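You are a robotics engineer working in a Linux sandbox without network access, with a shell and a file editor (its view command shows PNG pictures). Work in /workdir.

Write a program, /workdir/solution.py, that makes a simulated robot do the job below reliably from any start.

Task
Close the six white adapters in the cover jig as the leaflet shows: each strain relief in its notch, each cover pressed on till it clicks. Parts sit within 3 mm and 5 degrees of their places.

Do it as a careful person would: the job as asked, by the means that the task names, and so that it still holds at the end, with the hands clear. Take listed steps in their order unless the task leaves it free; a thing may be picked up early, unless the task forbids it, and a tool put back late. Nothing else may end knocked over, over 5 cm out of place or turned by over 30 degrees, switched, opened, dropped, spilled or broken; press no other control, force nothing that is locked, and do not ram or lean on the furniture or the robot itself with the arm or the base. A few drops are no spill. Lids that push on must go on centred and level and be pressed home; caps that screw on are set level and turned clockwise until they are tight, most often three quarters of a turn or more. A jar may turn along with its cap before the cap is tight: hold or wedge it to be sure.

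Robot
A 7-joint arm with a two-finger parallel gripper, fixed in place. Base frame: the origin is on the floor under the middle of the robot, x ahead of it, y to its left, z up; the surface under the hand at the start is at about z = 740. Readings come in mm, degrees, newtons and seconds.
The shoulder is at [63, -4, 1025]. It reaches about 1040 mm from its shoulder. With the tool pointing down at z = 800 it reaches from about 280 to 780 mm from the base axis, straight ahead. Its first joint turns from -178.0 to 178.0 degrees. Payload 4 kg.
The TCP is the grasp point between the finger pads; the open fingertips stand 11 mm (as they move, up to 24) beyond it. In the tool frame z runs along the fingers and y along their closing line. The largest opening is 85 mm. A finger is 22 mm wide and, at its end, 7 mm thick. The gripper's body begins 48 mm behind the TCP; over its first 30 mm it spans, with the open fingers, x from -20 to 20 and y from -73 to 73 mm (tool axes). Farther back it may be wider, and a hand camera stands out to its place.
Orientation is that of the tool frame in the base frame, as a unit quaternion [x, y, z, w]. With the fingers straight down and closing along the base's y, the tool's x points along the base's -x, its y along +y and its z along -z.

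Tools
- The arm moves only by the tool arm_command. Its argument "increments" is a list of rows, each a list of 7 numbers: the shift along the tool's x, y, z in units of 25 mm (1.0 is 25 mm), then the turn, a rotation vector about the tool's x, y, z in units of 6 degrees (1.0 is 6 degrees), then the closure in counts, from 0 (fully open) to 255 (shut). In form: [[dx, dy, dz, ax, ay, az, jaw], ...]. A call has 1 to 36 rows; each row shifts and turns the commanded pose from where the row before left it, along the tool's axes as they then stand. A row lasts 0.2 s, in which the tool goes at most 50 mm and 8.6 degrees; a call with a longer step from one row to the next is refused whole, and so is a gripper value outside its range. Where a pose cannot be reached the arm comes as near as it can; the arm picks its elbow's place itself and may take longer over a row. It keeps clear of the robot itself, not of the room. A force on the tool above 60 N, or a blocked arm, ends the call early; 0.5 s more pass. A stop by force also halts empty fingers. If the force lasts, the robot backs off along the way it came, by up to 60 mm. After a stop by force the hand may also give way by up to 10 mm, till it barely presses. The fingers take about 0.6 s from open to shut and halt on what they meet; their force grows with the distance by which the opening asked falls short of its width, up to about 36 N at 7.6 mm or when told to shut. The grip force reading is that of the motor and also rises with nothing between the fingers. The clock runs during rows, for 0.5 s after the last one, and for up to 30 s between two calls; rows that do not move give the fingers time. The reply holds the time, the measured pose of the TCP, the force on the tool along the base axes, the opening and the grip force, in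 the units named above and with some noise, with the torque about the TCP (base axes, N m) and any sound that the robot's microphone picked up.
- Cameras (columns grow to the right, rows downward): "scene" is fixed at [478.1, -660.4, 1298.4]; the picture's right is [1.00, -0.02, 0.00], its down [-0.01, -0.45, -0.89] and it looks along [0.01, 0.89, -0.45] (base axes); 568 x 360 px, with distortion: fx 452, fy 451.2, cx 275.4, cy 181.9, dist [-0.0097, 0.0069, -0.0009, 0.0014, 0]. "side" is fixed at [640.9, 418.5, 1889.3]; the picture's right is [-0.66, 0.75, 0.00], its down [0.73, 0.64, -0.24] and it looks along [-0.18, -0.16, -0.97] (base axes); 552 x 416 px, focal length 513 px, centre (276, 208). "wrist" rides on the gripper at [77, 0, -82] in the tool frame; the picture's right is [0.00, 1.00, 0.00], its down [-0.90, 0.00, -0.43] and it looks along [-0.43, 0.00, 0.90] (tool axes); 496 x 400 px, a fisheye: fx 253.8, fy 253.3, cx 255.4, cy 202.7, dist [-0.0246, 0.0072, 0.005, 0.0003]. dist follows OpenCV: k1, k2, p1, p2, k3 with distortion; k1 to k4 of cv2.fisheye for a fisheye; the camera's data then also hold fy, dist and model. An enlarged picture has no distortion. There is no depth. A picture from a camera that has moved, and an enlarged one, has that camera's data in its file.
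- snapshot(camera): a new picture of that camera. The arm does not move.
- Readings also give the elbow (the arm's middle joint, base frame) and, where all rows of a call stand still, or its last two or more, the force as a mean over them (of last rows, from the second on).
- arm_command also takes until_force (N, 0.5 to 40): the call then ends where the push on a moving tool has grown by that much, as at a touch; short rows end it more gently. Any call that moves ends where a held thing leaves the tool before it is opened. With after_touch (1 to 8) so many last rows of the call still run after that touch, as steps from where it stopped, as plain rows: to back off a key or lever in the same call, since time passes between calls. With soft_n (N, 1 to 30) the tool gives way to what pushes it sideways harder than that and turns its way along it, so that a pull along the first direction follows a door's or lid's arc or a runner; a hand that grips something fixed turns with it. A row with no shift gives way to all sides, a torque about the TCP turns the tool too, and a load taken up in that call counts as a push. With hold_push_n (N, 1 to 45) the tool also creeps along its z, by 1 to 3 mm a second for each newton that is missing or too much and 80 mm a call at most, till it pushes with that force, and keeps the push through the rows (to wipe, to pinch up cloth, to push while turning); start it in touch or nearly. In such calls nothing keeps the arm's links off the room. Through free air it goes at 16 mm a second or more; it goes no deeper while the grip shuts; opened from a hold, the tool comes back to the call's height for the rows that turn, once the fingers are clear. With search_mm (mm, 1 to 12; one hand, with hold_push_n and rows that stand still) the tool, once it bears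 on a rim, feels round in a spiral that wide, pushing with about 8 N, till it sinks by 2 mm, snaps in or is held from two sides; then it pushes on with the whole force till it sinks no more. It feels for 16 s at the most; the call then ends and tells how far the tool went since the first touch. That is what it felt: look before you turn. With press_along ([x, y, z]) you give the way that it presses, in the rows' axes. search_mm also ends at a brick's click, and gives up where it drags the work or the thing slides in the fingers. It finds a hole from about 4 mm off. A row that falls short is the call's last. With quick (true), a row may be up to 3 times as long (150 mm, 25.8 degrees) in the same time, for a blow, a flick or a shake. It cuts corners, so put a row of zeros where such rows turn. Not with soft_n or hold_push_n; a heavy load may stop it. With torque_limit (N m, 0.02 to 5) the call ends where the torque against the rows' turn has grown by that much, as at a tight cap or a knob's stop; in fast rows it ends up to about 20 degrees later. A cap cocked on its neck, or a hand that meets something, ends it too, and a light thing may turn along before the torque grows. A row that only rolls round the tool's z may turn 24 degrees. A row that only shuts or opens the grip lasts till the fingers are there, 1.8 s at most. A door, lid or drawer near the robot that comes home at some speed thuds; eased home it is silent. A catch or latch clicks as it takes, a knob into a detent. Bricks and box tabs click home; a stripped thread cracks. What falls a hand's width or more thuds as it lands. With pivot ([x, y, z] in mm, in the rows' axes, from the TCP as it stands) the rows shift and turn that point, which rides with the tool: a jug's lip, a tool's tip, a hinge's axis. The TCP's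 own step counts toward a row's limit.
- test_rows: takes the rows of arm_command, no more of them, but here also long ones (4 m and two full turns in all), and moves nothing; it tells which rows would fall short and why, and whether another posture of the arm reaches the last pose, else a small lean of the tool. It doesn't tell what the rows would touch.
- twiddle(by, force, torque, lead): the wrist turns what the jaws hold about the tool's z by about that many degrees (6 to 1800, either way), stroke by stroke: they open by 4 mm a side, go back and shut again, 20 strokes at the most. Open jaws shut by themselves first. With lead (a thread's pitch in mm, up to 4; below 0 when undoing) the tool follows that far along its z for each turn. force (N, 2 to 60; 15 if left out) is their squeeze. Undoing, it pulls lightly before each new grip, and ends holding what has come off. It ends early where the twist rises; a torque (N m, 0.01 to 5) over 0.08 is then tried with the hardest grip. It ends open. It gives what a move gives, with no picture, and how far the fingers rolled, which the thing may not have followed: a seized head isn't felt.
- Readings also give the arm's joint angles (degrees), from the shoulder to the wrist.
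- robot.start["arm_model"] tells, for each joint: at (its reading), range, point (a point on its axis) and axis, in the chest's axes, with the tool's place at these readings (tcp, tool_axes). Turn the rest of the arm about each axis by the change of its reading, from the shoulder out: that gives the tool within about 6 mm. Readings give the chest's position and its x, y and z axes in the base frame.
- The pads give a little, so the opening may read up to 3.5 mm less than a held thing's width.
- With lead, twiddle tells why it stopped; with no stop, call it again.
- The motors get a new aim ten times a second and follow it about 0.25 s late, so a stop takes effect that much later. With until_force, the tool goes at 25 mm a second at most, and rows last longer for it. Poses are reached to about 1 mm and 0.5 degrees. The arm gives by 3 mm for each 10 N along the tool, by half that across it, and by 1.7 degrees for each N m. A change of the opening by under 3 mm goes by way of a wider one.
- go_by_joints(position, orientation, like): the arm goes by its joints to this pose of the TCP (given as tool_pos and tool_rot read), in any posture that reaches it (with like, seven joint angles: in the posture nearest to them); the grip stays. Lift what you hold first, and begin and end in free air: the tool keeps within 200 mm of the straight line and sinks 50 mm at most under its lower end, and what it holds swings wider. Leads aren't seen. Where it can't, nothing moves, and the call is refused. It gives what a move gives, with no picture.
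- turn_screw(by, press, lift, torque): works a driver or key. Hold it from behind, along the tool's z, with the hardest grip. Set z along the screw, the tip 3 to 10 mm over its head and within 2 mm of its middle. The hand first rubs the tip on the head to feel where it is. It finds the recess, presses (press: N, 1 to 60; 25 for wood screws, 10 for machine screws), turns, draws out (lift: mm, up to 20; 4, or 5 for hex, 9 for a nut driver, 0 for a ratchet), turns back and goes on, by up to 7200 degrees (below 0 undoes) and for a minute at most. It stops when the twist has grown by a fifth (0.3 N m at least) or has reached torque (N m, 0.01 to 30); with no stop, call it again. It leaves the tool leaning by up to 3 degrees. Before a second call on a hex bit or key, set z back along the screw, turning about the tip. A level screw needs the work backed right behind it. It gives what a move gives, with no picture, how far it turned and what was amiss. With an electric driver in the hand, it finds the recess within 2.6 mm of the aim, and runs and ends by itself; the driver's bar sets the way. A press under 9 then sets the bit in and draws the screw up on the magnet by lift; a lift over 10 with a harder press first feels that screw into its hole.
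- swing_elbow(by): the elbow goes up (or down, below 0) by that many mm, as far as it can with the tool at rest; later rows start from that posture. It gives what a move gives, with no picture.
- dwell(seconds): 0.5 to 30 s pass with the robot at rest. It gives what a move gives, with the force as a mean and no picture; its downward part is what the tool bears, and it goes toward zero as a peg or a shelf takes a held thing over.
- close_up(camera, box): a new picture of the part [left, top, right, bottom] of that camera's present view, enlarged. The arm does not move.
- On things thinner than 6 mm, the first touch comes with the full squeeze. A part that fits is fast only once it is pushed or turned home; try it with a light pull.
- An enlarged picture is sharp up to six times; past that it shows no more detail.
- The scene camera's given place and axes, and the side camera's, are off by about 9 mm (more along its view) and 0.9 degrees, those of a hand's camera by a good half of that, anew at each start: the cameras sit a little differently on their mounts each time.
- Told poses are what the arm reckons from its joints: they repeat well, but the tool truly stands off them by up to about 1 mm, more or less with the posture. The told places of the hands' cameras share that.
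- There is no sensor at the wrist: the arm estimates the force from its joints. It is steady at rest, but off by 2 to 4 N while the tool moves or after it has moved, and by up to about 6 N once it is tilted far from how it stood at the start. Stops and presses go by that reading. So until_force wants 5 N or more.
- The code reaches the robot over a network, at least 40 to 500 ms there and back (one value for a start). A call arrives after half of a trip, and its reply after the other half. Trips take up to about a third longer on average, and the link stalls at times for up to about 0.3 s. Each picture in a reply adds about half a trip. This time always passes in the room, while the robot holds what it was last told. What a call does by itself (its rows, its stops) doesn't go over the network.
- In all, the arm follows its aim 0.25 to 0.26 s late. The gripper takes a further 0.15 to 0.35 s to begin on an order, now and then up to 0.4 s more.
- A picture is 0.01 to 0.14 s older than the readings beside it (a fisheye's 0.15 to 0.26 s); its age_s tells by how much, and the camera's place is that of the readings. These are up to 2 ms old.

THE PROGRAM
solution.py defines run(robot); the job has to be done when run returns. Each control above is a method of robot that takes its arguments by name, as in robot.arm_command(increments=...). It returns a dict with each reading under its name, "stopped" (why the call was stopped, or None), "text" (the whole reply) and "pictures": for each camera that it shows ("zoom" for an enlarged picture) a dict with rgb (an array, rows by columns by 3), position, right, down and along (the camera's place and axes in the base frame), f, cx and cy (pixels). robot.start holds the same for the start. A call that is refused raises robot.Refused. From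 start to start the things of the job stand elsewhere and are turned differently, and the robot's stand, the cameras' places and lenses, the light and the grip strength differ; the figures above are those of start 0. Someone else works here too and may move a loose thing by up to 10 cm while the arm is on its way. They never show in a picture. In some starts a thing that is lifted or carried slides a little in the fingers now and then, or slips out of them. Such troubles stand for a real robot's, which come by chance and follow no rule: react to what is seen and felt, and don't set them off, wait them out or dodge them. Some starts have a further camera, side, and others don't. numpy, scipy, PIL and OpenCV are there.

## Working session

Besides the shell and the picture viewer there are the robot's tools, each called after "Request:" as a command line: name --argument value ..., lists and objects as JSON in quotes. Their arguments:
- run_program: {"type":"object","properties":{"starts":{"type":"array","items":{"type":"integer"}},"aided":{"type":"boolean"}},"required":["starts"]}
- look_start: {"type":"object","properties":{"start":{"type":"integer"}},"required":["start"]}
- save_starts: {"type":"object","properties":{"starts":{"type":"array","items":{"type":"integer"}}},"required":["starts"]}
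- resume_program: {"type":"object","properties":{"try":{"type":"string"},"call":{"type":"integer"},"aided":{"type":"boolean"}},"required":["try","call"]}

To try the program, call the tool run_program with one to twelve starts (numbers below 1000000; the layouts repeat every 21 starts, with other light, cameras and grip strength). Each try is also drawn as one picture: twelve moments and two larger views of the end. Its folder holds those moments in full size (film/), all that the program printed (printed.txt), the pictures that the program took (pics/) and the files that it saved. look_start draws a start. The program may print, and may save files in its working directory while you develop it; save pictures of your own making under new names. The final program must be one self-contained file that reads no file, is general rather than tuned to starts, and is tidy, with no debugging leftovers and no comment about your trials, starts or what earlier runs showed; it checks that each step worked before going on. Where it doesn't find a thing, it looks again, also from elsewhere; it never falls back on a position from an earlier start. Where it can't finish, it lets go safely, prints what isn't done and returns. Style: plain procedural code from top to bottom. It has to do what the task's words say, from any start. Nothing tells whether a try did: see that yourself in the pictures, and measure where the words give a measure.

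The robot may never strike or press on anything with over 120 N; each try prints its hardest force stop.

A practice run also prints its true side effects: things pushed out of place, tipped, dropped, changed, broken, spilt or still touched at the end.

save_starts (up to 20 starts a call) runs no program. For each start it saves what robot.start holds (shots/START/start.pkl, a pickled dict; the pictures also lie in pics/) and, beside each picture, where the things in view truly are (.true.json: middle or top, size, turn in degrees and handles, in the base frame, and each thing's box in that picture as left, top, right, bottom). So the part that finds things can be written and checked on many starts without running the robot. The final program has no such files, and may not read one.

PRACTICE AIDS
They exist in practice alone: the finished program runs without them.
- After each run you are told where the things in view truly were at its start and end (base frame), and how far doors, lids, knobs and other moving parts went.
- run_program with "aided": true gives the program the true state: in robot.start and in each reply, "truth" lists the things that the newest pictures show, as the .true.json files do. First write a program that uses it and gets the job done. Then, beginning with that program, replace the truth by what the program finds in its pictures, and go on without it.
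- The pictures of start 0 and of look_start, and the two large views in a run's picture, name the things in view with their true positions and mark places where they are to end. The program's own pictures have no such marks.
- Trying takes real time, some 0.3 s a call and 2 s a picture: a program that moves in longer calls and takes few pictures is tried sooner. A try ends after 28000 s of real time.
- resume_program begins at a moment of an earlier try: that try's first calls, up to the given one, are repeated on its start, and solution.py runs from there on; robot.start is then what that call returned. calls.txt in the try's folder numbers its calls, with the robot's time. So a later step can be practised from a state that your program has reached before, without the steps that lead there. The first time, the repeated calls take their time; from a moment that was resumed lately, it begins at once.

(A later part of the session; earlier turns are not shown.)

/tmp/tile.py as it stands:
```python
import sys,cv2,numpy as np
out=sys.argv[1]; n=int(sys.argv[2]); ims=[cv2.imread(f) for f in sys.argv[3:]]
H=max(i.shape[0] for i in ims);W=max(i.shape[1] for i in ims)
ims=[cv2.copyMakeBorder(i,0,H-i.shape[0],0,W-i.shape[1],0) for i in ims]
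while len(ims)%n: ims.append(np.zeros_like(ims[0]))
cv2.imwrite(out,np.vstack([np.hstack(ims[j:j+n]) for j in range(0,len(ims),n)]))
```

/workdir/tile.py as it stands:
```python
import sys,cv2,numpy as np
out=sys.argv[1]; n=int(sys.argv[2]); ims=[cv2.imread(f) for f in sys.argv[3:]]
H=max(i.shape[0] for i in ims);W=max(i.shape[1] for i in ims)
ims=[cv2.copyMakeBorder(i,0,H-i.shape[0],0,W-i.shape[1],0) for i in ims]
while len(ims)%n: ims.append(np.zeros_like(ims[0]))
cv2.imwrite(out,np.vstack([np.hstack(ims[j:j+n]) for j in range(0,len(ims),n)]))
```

```bash
cd /workdir; sed -n 420,1030p src/main.py
```

```text
        row = list(pair)
        if abs(apart(*pair) - PITCH) > 14:
            continue
        while len(row) < 6:
            expected = row[-1] + (row[-1] - row[0]) / (len(row) - 1)
            nearest = min(centres, key=lambda centre: apart(centre, expected))
            if apart(nearest, expected) > 14:
                break
            row.append(nearest)
        best = max(best, row, key=len)
    return np.array(best)


def transformer_row(view):
    """The longest evenly spaced row of yellow transformers in the picture, as points of the base frame."""
    cell = 3.0
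    points = grid(1000, 1000, cell) + [0, 0, TABLE_IN_BASE - TABLE + TRANSFORMER[2]]
    red, green, blue = colours(view, placed(inverse(state["jig"]), points))
    yellowness = cv2.GaussianBlur(np.minimum(red, green) - blue - np.abs(red - green), (0, 0), 1.3)
    rows = []
    for level in (50, 35, 24, 16):
        yellow = cv2.morphologyEx((yellowness > level).astype(np.uint8), cv2.MORPH_OPEN, np.ones((6, 6), np.uint8))
        _, _, stats, centres = cv2.connectedComponentsWithStats(yellow)
        areas = stats[:, cv2.CC_STAT_AREA] * cell ** 2
        rows.append(longest_row(points[0, 0, :2] + centres[(areas > 600) & (areas < 3500)] * cell))
    return max(rows, key=len)


def set_jig(row, height):
    """Lay the jig's frame on a row of transformers; the leads are on the robot's side."""
    middle, along = row.mean(0), row[-1] - row[0]
    ahead = np.array([along[1], -along[0]])
    ahead *= np.sign(ahead @ (middle - SHOULDER_IN_BASE[:2]))
    state["jig"] = join(make(*middle, height, np.degrees(np.arctan2(ahead[1], ahead[0]))), make(*-TRANSFORMER[:2]))
    state["adapters"] = [make(y=PITCH * (2.5 - index)) for index in range(6)]


def lookout(direction):
    """A high hand pose near the robot, in that direction from its shoulder."""
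    return join(make(*(shoulder() + [0, 0, 35]), direction), make(380))


def find_jig():
    """Find the whole row of adapters and return the picture from above that shows it."""
    plate = TABLE_IN_BASE - TABLE
    rows = [transformer_row(view_of(picture)) for picture in state["robot"].start["pictures"].values()]
    row = max(rows, key=len)
    go([np.r_[lookout(azimuth(hand()))[:3], hand()[3:]]])
    for direction in (azimuth(row.mean(0)) if len(row) else 0, 0, 50, -50, 100, -100):
        state["jig"] = make()
        take_posture(lookout(direction))
        if len(row) < 3:
            row = transformer_row(snapshot())
        for _ in range(3):
            if len(row) < 3:
                break
            set_jig(row, plate)
            go([make(-70, 0, 230, 0, 22)])
            view = snapshot()
            row = transformer_row(view)
            if len(row) == 6:
                set_jig(row, plate)
                return view
        row = []
    raise Setback("the jig with its six adapters was not found")


def find_leaflet(view):
    """Fit the leaflet's lower outline; if it doesn't show, keep a wide place free for it."""
    half = LEAFLET_WIDTH / 2
    edges = [((0, y, 0), (0, 0, 4)) for y in np.linspace(-half + 8, half - 8, 16)]
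    edges += [((0, side * half, z), (0, -side * 4, 0)) for side in (-1, 1) for z in np.linspace(8, 110, 8)]
    points, inward = np.array(edges, float).transpose(1, 0, 2)
    poses = np.array([make(x, y, TABLE, heading, -LEAFLET_LEAN) for x in range(78, 190, 3)
                      for y in range(-90, 91, 4) for heading in np.arange(-9, 9.1, 1.5)])
    image, turned = whiteness(view), axes(poses).transpose(0, 2, 1)
    inside, outside = (sample(image, project(view, poses[:, None, :3] + (points + way * inward) @ turned))
                       for way in (1, -1))
    contrast = ((inside - outside) / (inside + outside + 20)).mean(1)
    if contrast.max() > 0.2:
        state["leaflet"], state["leaflet width"] = poses[contrast.argmax()], LEAFLET_WIDTH + 10


def find_marks(view, adapter, reach):
    """The capacitor tops of an adapter that stands within reach of that pose: {mark: pixel}."""
    image, cell = whiteness(view), 0.2
    found = []
    for mark, radius in zip(MARKS, MARK_RADII):
        disc = np.clip((radius - np.linalg.norm(grid(radius + 1.2, radius + 1.2, cell), axis=-1)) / 0.4, -1, 1)
        found.append(search(view, image, disc, cell, join(adapter, make(*mark)), reach, least=0.6))
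    shifts = [[hit[:3] - placed(adapter, mark) for _, hit in hits] for mark, hits in zip(MARKS, found)]
    best = {}
    for common in itertools.chain(*shifts):
        agreed = {mark: project(view, hit[:3]) for mark in range(len(MARKS))
                  for (_, hit), shift in zip(found[mark], shifts[mark]) if apart(shift, common) < 1.5 + reach / 5}
        best = max(best, agreed, key=len)
    return best


def fit_adapter(sightings, adapter, mount=None):
    """Fit the adapter's pose to the marks seen, and the camera's mount too if one is given."""
    def misfit(values):
        pose, tried = make(*values[:4]), None if mount is None else values[4:]
        errors = [(project(view, placed(pose, MARKS[list(marks)]), tried) - list(marks.values())).ravel() * 160 / view["f"]
                  for view, marks in sightings]
        return np.concatenate(errors + ([] if mount is None else [tried / [80, 80, 80, 8, 8, 8]]))

    fit = least_squares(misfit, np.r_[adapter[:4], [] if mount is None else mount], loss="soft_l1", f_scale=0.2)
    return make(*fit.x[:4]), fit.x[4:], np.sqrt(np.mean(fit.fun ** 2))


def calibrate_camera():
    """Look at one adapter from all round to learn how the camera sits. Returns the plate's height."""
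    adapter, sightings = state["adapters"][2], []
    centre = make(*MARKS.mean(0))
    # Heading, tilt and roll of the hand, how far back from its axis the camera looks, and how far away it is.
    for heading, tilt, roll, back, distance in (
            (0, 0, 0, 5, 230), (0, 0, 0, 25, 160), (0, 0, 22, 15, 170), (80, 0, 0, 5, 160), (80, 24, 0, 25, 170),
            (0, 0, 0, 0, 140), (-80, 24, 0, 25, 170), (-80, 0, 0, 5, 160), (0, 0, -22, 15, 170)):
        target = join(adapter, centre)
        sight = join(make(*state["eye"][:3]), make(-distance * np.sin(np.radians(back)), 0, -distance * np.cos(np.radians(back))))
        pose = join(make(*target[:3], heading, tilt, roll), inverse(sight))
        if route(hand(), pose)[1] < 0:
            continue
        go([pose])
        view = close_up(target, 55 if sightings else 70)
        marks = find_marks(view, adapter, 8 if len(sightings) > 4 else 20)
        if len(marks) == len(MARKS):
            sightings.append((view, marks))
            adapter, state["mount"], error = fit_adapter(sightings, adapter, state["mount"])
    if len(sightings) < 6 or error > 0.3:
        raise Setback("the hand camera could not be calibrated")
    return state["jig"][2] + adapter[2]


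def measure_adapter(index):
    for aside, height in ((0, 175), (25, 200), (-25, 230)):
        adapter = state["adapters"][index]
        centre = join(adapter, make(*MARKS.mean(0)))
        travel(camera_over(join(centre, make(10, aside)), height))
        view = close_up(centre, 50)
        marks = find_marks(view, adapter, 9)
        if len(marks) == len(MARKS):
            adapter, _, error = fit_adapter([(view, marks)], adapter)
            if error < 0.25 and abs(adapter[2]) < 3:
                state["adapters"][index] = adapter
                return adapter
    raise Setback(f"adapter {index + 1} was not found in its place")


def survey_jig():
    overview = find_jig()
    height = calibrate_camera()
    row = transformer_row(overview)
    if len(row) == 6:
        set_jig(row, height)
    find_leaflet(overview)


# ---------------------------------------------------------------- strain reliefs

def relief_template(cell, middle, length):
    """The silhouette of that stretch of a relief, seen from above."""
    x, y, _ = np.moveaxis(grid(length / 2, 7.5, cell), -1, 0)
    half = np.interp(x + middle, *RELIEF_OUTLINE, left=1.4, right=-1)
    return cv2.GaussianBlur(np.clip((half - np.abs(y)) / cell + 0.5, 0, 1), (0, 0), 0.2 / cell)


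def match_relief(view, pose, reach, swing, middle, length):
    """(score, pose) of the relief that shows best near pose."""
    image, score, pose = greyness(view), 0.0, join(pose, make(middle))
    for cell, step in ((0.4, 4.0), (0.125, 0.5)):
        hits = search(view, image, relief_template(cell, middle, length), cell, pose, reach,
                      np.arange(-swing, swing + 0.1, step))
        if not hits:
            return 0.0, pose
        (score, pose), reach, swing = hits[0], 1.5, 5
    return score, join(pose, make(-middle))


def find_relief(adapter):
    """The pose of this adapter's relief, and whether it is at the notch rather than on the plate."""
    seat = join(adapter, RELIEF_SEAT)
    lying = at_height(join(seat, make(-18)), adapter[2] + FLANGE)
    for ahead, aside, radius in ((0, 0, 28), (-8, 18, 48), (-8, -18, 48), (-35, 0, 60)):
        travel(camera_over(join(lying, make(ahead, aside)), 170))
        view = close_up(join(lying, make(ahead)), radius)
        score, relief = match_relief(view, seat, 3.5, 16, -10, 15)
        other, loose = match_relief(view, lying, min(radius, 42), 180, -6, 24)
        if score > 0.8 and score > other - 0.05:
            return relief, True
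        if other > 0.78:
            return loose, False
    raise Setback("a strain relief was not found")


def pick_relief(relief, adapter):
    """Take a relief by the tops of its flanges. Returns its pose in the hand."""
    over = make(z=FLANGE - RELIEF_BITE + tip_reach(2 * FLANGE))
    fingertips = [(11, y, -over[2]) for y in (-17, 17)]
    for back in range(5, 14):
        grasp = join(relief, over + make(-back))
        wall_gap = -52 - placed(within(adapter, grasp), fingertips)[:, 0].max()
        if wall_gap > 1.5 or relief[2] > adapter[2] + 12:
            break
    state["jaw"] = JAW_RELIEF
    travel(raised(grasp, 34))
    sink(grasp, (14, 6, 0))
    held = within(hand(), relief) * [1, 0, 1, 0, 0, 0]
    grip(JAW_SHUT)
    if not 7.5 < state["opening"] < 11.5:
        grip(JAW_RELIEF)
        raise Setback("the fingers missed a strain relief")
    return held


def seat_relief(held, adapter):
    """Lower the held relief into its notch; if it catches, lay it down on the plate again."""
    goal = join(join(adapter, RELIEF_SEAT), inverse(held))
    go([at_height(hand(), goal[2] + 20), raised(goal, 20)], 8.0)
    for _ in range(2):
        sink(goal, (14, 9.5))
        if not holding():
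            raise Setback("a strain relief slipped out of the fingers")
        if press(goal, 7, 1.0) < 1.5 or press(goal, 12, 1.0) < 1.5:
            press(goal, 14, 1.0)
            grip(JAW_RELIEF)
            return
        go([at_height(hand(), goal[2] + 20)], 8.0)
    lay_relief_down(adapter)


def lay_relief_down(adapter):
    spot = join(adapter, RELIEF_SEAT + make(-27, 0, 46))
    go([at_height(hand(), spot[2]), spot], 8.0)
    let_go()


def press_relief(relief):
    """Push a relief home with shut fingertips. Returns how high it then stands over its seat."""
    goal = join(relief, make(-5, 0, FLANGE + tip_reach(0)))
    state["jaw"] = JAW_SHUT
    travel(raised(goal, 22))
    sink(goal, (10,))
    press(goal, 14)
    press(goal, 6, 0.5)
    return hand()[2] - goal[2]


def fit_relief(index):
    """One round of work on this adapter's relief. True once it is seen and felt to be home."""
    adapter = measure_adapter(index)
    relief, at_notch = find_relief(adapter)
    if not at_notch:
        seat_relief(pick_relief(relief, adapter), adapter)
        relief, at_notch = find_relief(adapter)
    if not at_notch:
        return False
    height = press_relief(relief)
    relief, at_notch = find_relief(adapter)
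    error = within(join(adapter, RELIEF_SEAT), relief)
    if at_notch and abs(height) < 1.3 and np.hypot(*error[:2]) < 1.6 and abs(error[3]) < 4:
        return True
    if at_notch:
        pick_relief(raised(relief, height), adapter)
        lay_relief_down(adapter)
    return False


# ---------------------------------------------------------------- finding covers

def cover_template(cell):
    x, y, _ = np.moveaxis(grid(COVER_LENGTH / 2 + 6, COVER_WIDTH / 2 + 6, cell), -1, 0)
    template = np.full(x.shape, 0.25)
    for (back, front, half), shade in (((-52, 52, 29), 1.0), (LABEL, 0.55), (BARCODE, 0.75)):
        template[(x >= back) & (x <= front) & (np.abs(y) <= half)] = shade
    return cv2.GaussianBlur(template, (0, 0), 0.8)


def fit_label(view, cover, free):
    """Fit the first so many values of a cover's pose to its label's edges; None if they aren't there."""
    back, front, half = LABEL
    edges = [((x, side * half, 0), (0, side, 0)) for side in (-1, 1) for x in np.linspace(back + 2, front - 2, 20)]
    edges += [((x, y, 0), (side, 0, 0)) for x, side in ((back, -1), (front, 1)) for y in np.linspace(2 - half, half - 2, 15)]
    points, outward = np.array(edges, float).transpose(1, 0, 2)
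    image, cover = np.log(whiteness(view) + 15), cover.copy()
    for span in (3.0, 2.0, 1.0):
        offsets = np.linspace(-span, span, 41)
        lines = project(view, placed(cover, points[:, None] + offsets[:, None] * outward[:, None]))
        slope = cv2.GaussianBlur(np.gradient(sample(image, lines), axis=1), (0, 1), 2.5)
        each, best = np.arange(len(points)), slope[:, 1:-1].argmax(1) + 1
        step = (lines[:, -1] - lines[:, 0]) / 40
        seen = lines[each, best] + step * np.clip(vertex(*(slope[each, best + k] for k in (-1, 0, 1))), -1, 1)[:, None]
        along = project(view, placed(cover, points + np.cross(outward, [0, 0, 1]))) - lines[:, 20]
        normal = along[:, ::-1] * [1, -1] / (along ** 2).sum(1)[:, None]

        def misfit(values):
            return ((project(view, placed(np.r_[values, cover[free:]], points)) - seen) * normal).sum(1)

        fit = least_squares(misfit, cover[:free], loss="cauchy", f_scale=span / 8)
        cover[:free] = fit.x
    rise_across = slope.sum(1)
    return cover if np.mean((np.abs(fit.fun) < 0.3) & (rise_across > 0.08)) > 0.7 else None


def measure_cover(guess, reach=12, swing=8, heights=(0,)):
    """The pose of the cover near guess, from an enlarged picture; None if there is none."""
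    view = close_up(guess, 60 + reach)
    eye = join(hand(), state["eye"])[:3]
    hits = []
    for height in heights:
        plane = guess + make(*(eye - guess[:3]) * height / (eye[2] - guess[2]))
        hits += search(view, whiteness(view), cover_template(1.0), 1.0, plane, reach, np.arange(-swing, swing + 1, 4))
    for _, hit in sorted(hits, key=lambda hit: -hit[0])[:4]:
        for start in (hit, join(hit, make(heading=180))):
            cover = fit_label(view, start, 6)
            if cover is None:
                continue
            if abs(cover[2] - TABLE - COVER_HEIGHT) < 4 and lean(cover) < 5:
                level = fit_label(view, cover * [1, 1, 1, 1, 0, 0], 4)
                cover = cover if level is None else level
            return cover
    return None


def on_adapter(cover):
    """The index of the adapter that this cover sits on about rightly, or None."""
    for index, adapter in enumerate(state["adapters"]):
        error = within(join(adapter, COVER_SEAT), cover)
        if np.hypot(*error[:2]) < 2.2 and abs(error[2]) < 3.5 and abs(error[3]) < 2.5 and lean(error) < 4:
            return index
    return None


def survey(side):
    """Look over the table left (1) or right (-1) of the jig, or the jig itself (0), for loose covers."""
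    centre = make(0, 380 * side, TABLE)
    cells = placed(centre, grid(320, 300, 4.0))
    bare, covers = np.zeros(cells.shape[:2], bool), []
    heights = (0, 28) if side else (0, 14, 28, 40)
    seats = [join(state["adapters"][index], COVER_SEAT) for index in state["closed"]]
    state["jaw"] = JAW_OPEN
    for x, tilt in ((-130, 8), (-50, 24)):
        travel(make(x, 330 * side, 215, 15 * side, tilt))
        view = snapshot()
        red, green, blue = colours(view, cells)
        bare |= (green > 1.08 * red + 2) & (green > 0.97 * blue) & (2 * green > 1.1 * (red + blue))
        hits = []
        for height in heights:
            hits += search(view, whiteness(view), cover_template(2.0), 2.0, raised(centre, COVER_HEIGHT + height),
                           340, range(0, 360, 6), least=0.55)
        tried = []
        for _, hit in sorted(hits, key=lambda hit: -hit[0]):
            if any(apart(hit, other) < 45 for other in covers + tried) or any(apart(hit, seat) < 25 for seat in seats):
                continue
            tried.append(hit)
            cover = measure_cover(hit, heights=(0, -12, 12))
            if cover is not None and on_adapter(cover) not in state["closed"]:
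                covers.append(cover)
    state["loose covers"], state["bare table"] = covers, (cells, bare)
    if side and bare.sum() > 2000:
        state["wall"] = np.percentile(cells[bare][:, 0], 99.5)
    return covers


# ---------------------------------------------------------------- bringing covers within reach

def cover_grasp(heading=0, offset=0, tilt=0):
    """A hand pose in a cover's frame, with the fingertips just over the cover's lower edge."""
    tip, angle = tip_reach(COVER_WIDTH), np.radians(tilt)
    height = 4.5 - COVER_HEIGHT + tip * np.cos(angle) + 11 * np.sin(angle)
    return join(make(heading=heading), make(offset - (tip - 10) * np.sin(angle), 0, height, 0, tilt))


def rank_grasps(cover, others):
    """(effort, grasp) for the grasps of a cover, easiest first. Over 100 a grasp won't do.

    Only the one with no effort, upright and with the camera at the label's end, serves to fit the cover.
    """
    kinds = np.array(list(itertools.product((0, 180), (0, -15, 15, -30), TILTS)))
    grasps = np.array([cover_grasp(*kind) for kind in kinds])
    poses = join(cover, grasps)
    above = poses.copy()
    above[:, 2] = np.maximum(poses[:, 2] + 30, CARRY_HEIGHT)
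    balls, boxes = hand_balls(COVER_OPENING), obstacles(others)
    margin = np.minimum(slack(poses, balls, boxes), slack(above, balls, boxes))
    effort = np.abs(kinds) @ [0.02, 0.4, 1] + np.where(margin < 0, 100 - 20 * margin, 0)
    return [(effort[index], grasps[index]) for index in np.argsort(effort)]


def pick_cover(cover, grasp):
    """Take a cover, after a last look from above it. Returns its pose in the hand."""
    state["jaw"] = JAW_COVER
    pose = join(cover, grasp)
    travel(at_height(pose, max(pose[2] + 55, CARRY_HEIGHT)))
    seen = measure_cover(cover)
    if seen is None or apart(seen, cover) > 8 or abs(wrap(seen[3] - cover[3])) > 8:
        raise Setback("a cover is no longer where it was")
    pose = join(seen, grasp)
    go([raised(pose, 30)], 20.0)
    sink(pose, (12, 0))
    held = within(hand(), seen) * [1, 0, 1, 1, 1, 0]
    grip(JAW_SHUT)
    if abs(state["opening"] - COVER_WIDTH) > 3.5:
        grip(JAW_COVER)
        raise Setback("the fingers did not close squarely on a cover")
    state["loose covers"] = [other for other in state["loose covers"] if other is not cover]
    return held


def free_spot(cover, grasp, others):
    """A bare place on the table to which this grasp can bring the cover, the handier the better."""
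    cells, bare = state["bare table"]
    own = distance_to(obstacles([cover])[-1:], cells + [0, 0, 5]) < 16
    room = cv2.distanceTransform(np.pad(bare | own, 1).astype(np.uint8), cv2.DIST_L2, 5)[1:-1, 1:-1] * 4.0
    places = cells[::5, ::5][room[::5, ::5] > 72]
    spots = np.array([make(x, y, TABLE + COVER_HEIGHT, heading) for x, y, _ in places for heading in range(0, 360, 20)])
    if not len(spots):
        return None
    balls, boxes = hand_balls(COVER_OPENING), obstacles(others)
    spots = spots[slack(join(spots, grasp), balls, boxes) >= 0]
    if not len(spots):
        return None
    upright = slack(join(spots, cover_grasp()), balls, boxes)
    cost = (30 * np.maximum(12 - upright, 0) + np.linalg.norm(spots[:, :2] - cover[:2], axis=1)
            + 0.5 * np.abs(wrap(spots[:, 3] - cover[3])))
    for spot in spots[np.argsort(cost)[:400]]:
        if route(join(cover, grasp), join(spot, grasp), others, inverse(grasp))[1] >= 0:
            return spot
    return None


def shift_cover(cover, grasp, spot):
    held = pick_cover(cover, grasp)
    goal = join(spot, inverse(held))
    travel(at_height(goal, max(goal[2] + 40, CARRY_HEIGHT)), held)
    go([raised(goal, 15)], 15.0)
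    press(goal, 6, 2.0)
    grip(JAW_COVER)
    go([raised(hand(), 55)], 20.0)


def hook_pose(point, heading, tilt):
    """The hand pose at which the back of the shut fingers meets a cover's top edge at point."""
    behind = (COVER_HEIGHT - 4) / np.cos(np.radians(tilt))
    return join(make(*point, heading, tilt), make(11, 0, tip_reach(0) - behind))


def plan_swing(cover, others):
    """Hand poses that hook a cover behind one end and swing it round to where it is easier to take.

    Pulled near one end, a cover turns about a point near the other.
    """
    balls, boxes = hand_balls(0.0), obstacles(others)
    outline = [(x, y, -COVER_HEIGHT + 3) for x in (-52, -26, 0, 26, 52) for y in (-29, 29)]
    best_effort, best = rank_grasps(cover, others)[0][0] - 10, None
    for end, side, angle in itertools.product((-1, 1), (-1, 1), (20, 35, 50, 65)):
        pivot = make(-40 * end)
        poses = [join(join(cover, pivot + make(heading=-end * side * part)), -pivot) for part in np.linspace(0, angle, 6)]
        gaps = [distance_to(boxes, placed(pose, outline)).min() for pose in poses]
        effort = rank_grasps(poses[-1], others)[0][0] + 0.1 * angle
        if min(gaps) < min(12, gaps[0] - 1) or effort >= best_effort:
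            continue
        points = [placed(poses[0], (38 * end, 43 * side, 0))] + [placed(pose, (38 * end, 29 * side, 0)) for pose in poses]
        facing = poses[0][3] + 90 * side - end * side * angle / 2
        for tilt, aside in itertools.product(TILTS, (0, -15, 15, -30, 30)):
            stroke = np.array([hook_pose(point, facing + aside, tilt) for point in points])
            if abs(aside) + angle / 2 < 60 and slack(np.vstack([stroke, raised(stroke, 50)]), balls, boxes).min() >= 0:
                best_effort, best = effort, stroke
                break
    return best


def swing_cover(cover, stroke):
    state["jaw"] = JAW_COVER
    travel(at_height(stroke[0], max(stroke[0][2] + 50, CARRY_HEIGHT)))
    seen = measure_cover(cover)
    if seen is not None and apart(seen, cover) > 6:
        raise Setback("a cover is no longer where it was")
    grip(JAW_SHUT)
    sink(stroke[0], (25, 0))
    move(stroke[1:], 4.0, force=10)
    go([hand() + stroke[0] - stroke[1]], 4.0)
    go([raised(hand(), 55)], 20.0)


# ---------------------------------------------------------------- fitting covers

def put_cover_on(held, index):
    """Bring the held cover over its adapter, see how it sits in the fingers and press it on."""
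    seat = join(state["adapters"][index], COVER_SEAT)
    travel(raised(join(seat, inverse(held)), 32), held)
    cover = measure_cover(join(hand(), held), 8, 0, (0, -5)) if holding() else None
    if cover is None:
        raise Setback("a cover slipped in the fingers")
    goal = join(seat, within(cover, hand()))
    sink(goal, (24, 17))
    if press(goal, 8) < 4:
        press(goal, 22, 1.0)
    grip(JAW_COVER)
    rise()


def see_cover_on(index):
    seat = join(state["adapters"][index], COVER_SEAT)
    state["jaw"] = JAW_COVER
    travel(camera_over(join(seat, make(35)), 185))
    return measure_cover(seat, heights=(0, 8))


def press_cover(index):
    """Press on the middle of a cover with shut fingertips. Returns how high it then stands over its seat."""
    goal = join(state["adapters"][index], COVER_SEAT + make(z=tip_reach(0)))
    state["jaw"] = JAW_SHUT
    travel(raised(goal, 25))
    height = press(goal, 30)
    rise()
    return height


def confirm_cover(index, clicks):
    """Count an adapter as closed if its cover sits rightly and has clicked, or has been pressed right down."""
    cover = see_cover_on(index)
    if cover is None or on_adapter(cover) != index:
        raise Setback(f"the cover of adapter {index + 1} does not sit rightly")
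    if state["clicks"] == clicks:
        height = press_cover(index)
        if state["clicks"] == clicks and height > 0.8:
            raise Setback(f"the cover of adapter {index + 1} does not click")
    state["closed"].add(index)


def work_on_cover(covers, side):
    """Do the next thing to the handiest of these covers: fit it, bring it nearer or swing it round."""
    choices = []
    for cover in covers:
        others = [other for other in covers if other is not cover]
        choices.append((rank_grasps(cover, others), cover, others))
    choices.sort(key=lambda choice: choice[0][0][0] + apart(choice[1], shoulder()) / 20)
    for grasps, cover, others in choices:
        if grasps[0][0] == 0:
            vacant = [index for index in state["reliefs fitted"] if index not in state["closed"]]
            index = min(vacant, key=lambda index: apart(state["adapters"][index], cover))
            held, clicks = pick_cover(cover, grasps[0][1]), state["clicks"]
            put_cover_on(held, index)
            return confirm_cover(index, clicks)
        for effort, grasp in grasps[:6]:
            spot = free_spot(cover, grasp, others) if effort < 100 else None
            if spot is not None:
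                return shift_cover(cover, grasp, spot)
        stroke = plan_swing(cover, others)
        if stroke is not None:
            return swing_cover(cover, stroke)
    raise Setback("no cover can be taken as it lies")


# ---------------------------------------------------------------- the job

def attempt(step, *arguments):
    """Run a step; after a setback free the hand and return None."""
    try:
        return step(*arguments) or False
    except (Setback, state["robot"].Refused) as setback:
        print("Setback:", setback)
    try:
        let_go()
    except (Setback, state["robot"].Refused) as setback:
        print("Setback:", setback)
    return None


def fit_all_reliefs():
    for index in range(6):
        if any(attempt(fit_relief, index) for _ in range(6)):
            state["reliefs fitted"].add(index)


def fit_all_covers():
    for side in (1, -1, 0) * 3:
        setbacks = 0
        for _ in range(14):
            if state["closed"] == state["reliefs fitted"]:
                return
            covers = attempt(survey, side)
            if not covers or setbacks == 3:
                break
            setbacks += attempt(work_on_cover, covers, side) is None


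def run(robot):
    state.update({"robot": robot, "jig": make(), "mount": make(), "jaw": JAW_OPEN, "clicks": 0, "wall": 280.0,
                  "leaflet": make(90, 0, TABLE, 0, -LEAFLET_LEAN), "leaflet width": LEAFLET_WIDTH + 100,
                  "adapters": [], "loose covers": [], "reliefs fitted": set(), "closed": set()})
    note(robot.start)
    state["wrist"] = view_of(robot.start["pictures"]["wrist"])
    state["eye"] = within(state["hand"], state["wrist"]["told"])
    if any(attempt(survey_jig) is not None for _ in range(3)):
        fit_all_reliefs()
        fit_all_covers()
        attempt(travel, make(-120, 0, 200))
    for index in range(6):
        if index not in state["reliefs fitted"]:
            print(f"Not done: adapter {index + 1} has neither its strain relief nor its cover fitted.")
        elif index not in state["closed"]:
            print(f"Not done: adapter {index + 1} has no cover pressed on.")
    print(f"{len(state['closed'])} of 6 adapters are closed.")
```

```bash
cd /workdir; cat src/harness.py; sed -n 1,75p runs/017_start1/printed.txt | cut -c1-220 | head -0; grep -n 'seat_relief\|press_relief' runs/017_start1/printed.txt | head; cat last.sh; ls runs/017_start1/pics | head -20
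```

```text
# ======== development logging only
import pickle as _pk, time as _tm, traceback as _tb
np.set_printoptions(precision=2, suppress=True, linewidth=200)
_LOG = []
def _fmt(x):
    if isinstance(x, dict) and 'rgb' in x: return f"view{x.get('n')}"
    if isinstance(x, dict): return '{' + ','.join(f'{k}:{_fmt(v)}' for k, v in x.items()) + '}'
    if isinstance(x, np.ndarray): return '[' + ' '.join(f'{v:.2f}'.rstrip('0').rstrip('.') for v in x.ravel()[:14]) + ']'
    if isinstance(x, (list, tuple)): return '(' + ', '.join(_fmt(v) for v in x[:8]) + ')'
    if isinstance(x, float): return f'{x:.3g}'
    return str(x)[:60]
def _wrap(name, args=True, pre=False):
    f = globals()[name]
    def g(*a, **k):
        if pre: print(f"== {name} {_fmt(a) if args else ''} t={state.get('t')} call {state.get('ncall')}")
        r = f(*a, **k)
        if not pre or r is not None: print(f"{name} {_fmt(a) if args else ''} -> {_fmt(r)}")
        return r
    globals()[name] = g
_note = note
def note(reply):
    state['ncall'] = state.get('ncall', -1) + 1
    _note(reply)
    if 'time' in reply: state['t'] = reply['time']; state['reply'] = reply
    if reply.get('truth'): state['truth'] = reply['truth']
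    extra = [l for l in reply['text'].splitlines() if l.startswith('heard') or 'reach' in l or 'stopped' in l and 'as much as was asked' not in l]
    if extra: print('   !!', state['ncall'], [e[:170] for e in extra])
    return reply
_view_of = view_of
def view_of(p):
    v = _view_of(p); v['n'] = len(_LOG)
    _LOG.append(dict(v, jig=state['jig'].copy(), mount=state['mount'].copy(), hand=state['hand'].copy(), call=state.get('ncall'), who=[f.name for f in _tb.extract_stack()[-8:-1] if f.name != 'g'], adapters=[a.copy() for a in state['adapters']]))
    return v
_move = move
def move(goals, step=40.0, still=1, force=None):
    r = _move(goals, step, still, force); y = state['reply']
    if VERBOSE: print(f"   move{len(goals)} f={force} at {_fmt(hand())} err {_fmt(np.r_[(hand()-goals[-1])[:3], wrap((hand()-goals[-1])[3:])]) if len(goals) else ''} F {y['contact_force']} w {y['grip_width']} j {[round(j) for j in y['joint angles']]} {'STOP' if r else ''}")
    return r
for _n in ('fit_relief', 'pick_relief', 'seat_relief', 'lay_relief_down', 'survey', 'pick_cover', 'put_cover_on', 'shift_cover', 'swing_cover', 'confirm_cover'): _wrap(_n, pre=True)
for _n in ('match_relief', 'press', 'press_relief', 'press_cover', 'measure_cover', 'measure_adapter'): _wrap(_n)
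for _n in ('transformer_row', 'fit_adapter', 'calibrate_camera', 'free_spot', 'plan_swing'): _wrap(_n, args=False)
_run = run
def run(robot):
    t0 = _tm.time()
    try: _run(robot)
    finally:
        print('jig', _fmt(state['jig']), 'leaflet', _fmt(state['leaflet']), 'wall', state['wall'], 'mount', _fmt(state['mount']), 'real', round(_tm.time() - t0), 'cpu', round(_tm.process_time()), 'pics', len(_LOG))
        _pk.dump(_LOG, open('log.pkl', 'wb'))
VERBOSE = True
41:== seat_relief ([5.26 -0 -26.94 0 0 -0], [-4.99 214.52 -0.14 -0.06 0 0]) t=53.6 call 31
59:press_relief ([-55.02 198.22 17.26 -2.06 -0 0]) -> 0.433
90:== seat_relief ([5.2 0 -27.32 -0 0 0], [-5.12 214.11 -0.22 -0.12 0 0]) t=115.8 call 63
108:press_relief ([-56.58 199.31 17.18 -0.62 -0 0]) -> 0.513
139:== seat_relief ([5.06 -0 -25.97 0 0 -0], [-4.56 214.33 0.43 0.85 0 0]) t=179.1 call 95
160:press_relief ([-55.47 197.88 17.83 1.85 -0 0]) -> 1.06
243:== seat_relief ([4.26 -0 -26.67 0 -0 0], [-4.57 128.5 -0.14 -0.06 0 0]) t=275.5 call 159
261:press_relief ([-54.22 112.23 17.26 0.44 -0 0]) -> 0.134
280:== seat_relief ([4.68 -0 -27.29 -0 0 -0], [-4.56 42.28 -0.4 -0.04 0 0]) t=319.9 call 182
298:press_relief ([-53.93 26.39 17 0.46 -0 0]) -> 0.687
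#!/bin/bash
d=$(ls -d runs/*/ | tail -1); echo $d; cut -c1-${2:-260} $d/printed.txt | grep -v '^zoom'
python3 tile.py my/a.png ${1:-4} $(ls $d/pics/*.png | grep -v 000_)
000_scene.json
000_scene.png
000_side.json
000_side.png
000_wrist.json
000_wrist.png
005_wrist.json
005_wrist.png
007_zoom.json
007_zoom.png
010_zoom.json
010_zoom.png
012_zoom.json
012_zoom.png
015_zoom.json
015_zoom.png
017_zoom.json
017_zoom.png
020_zoom.json
020_zoom.png
```

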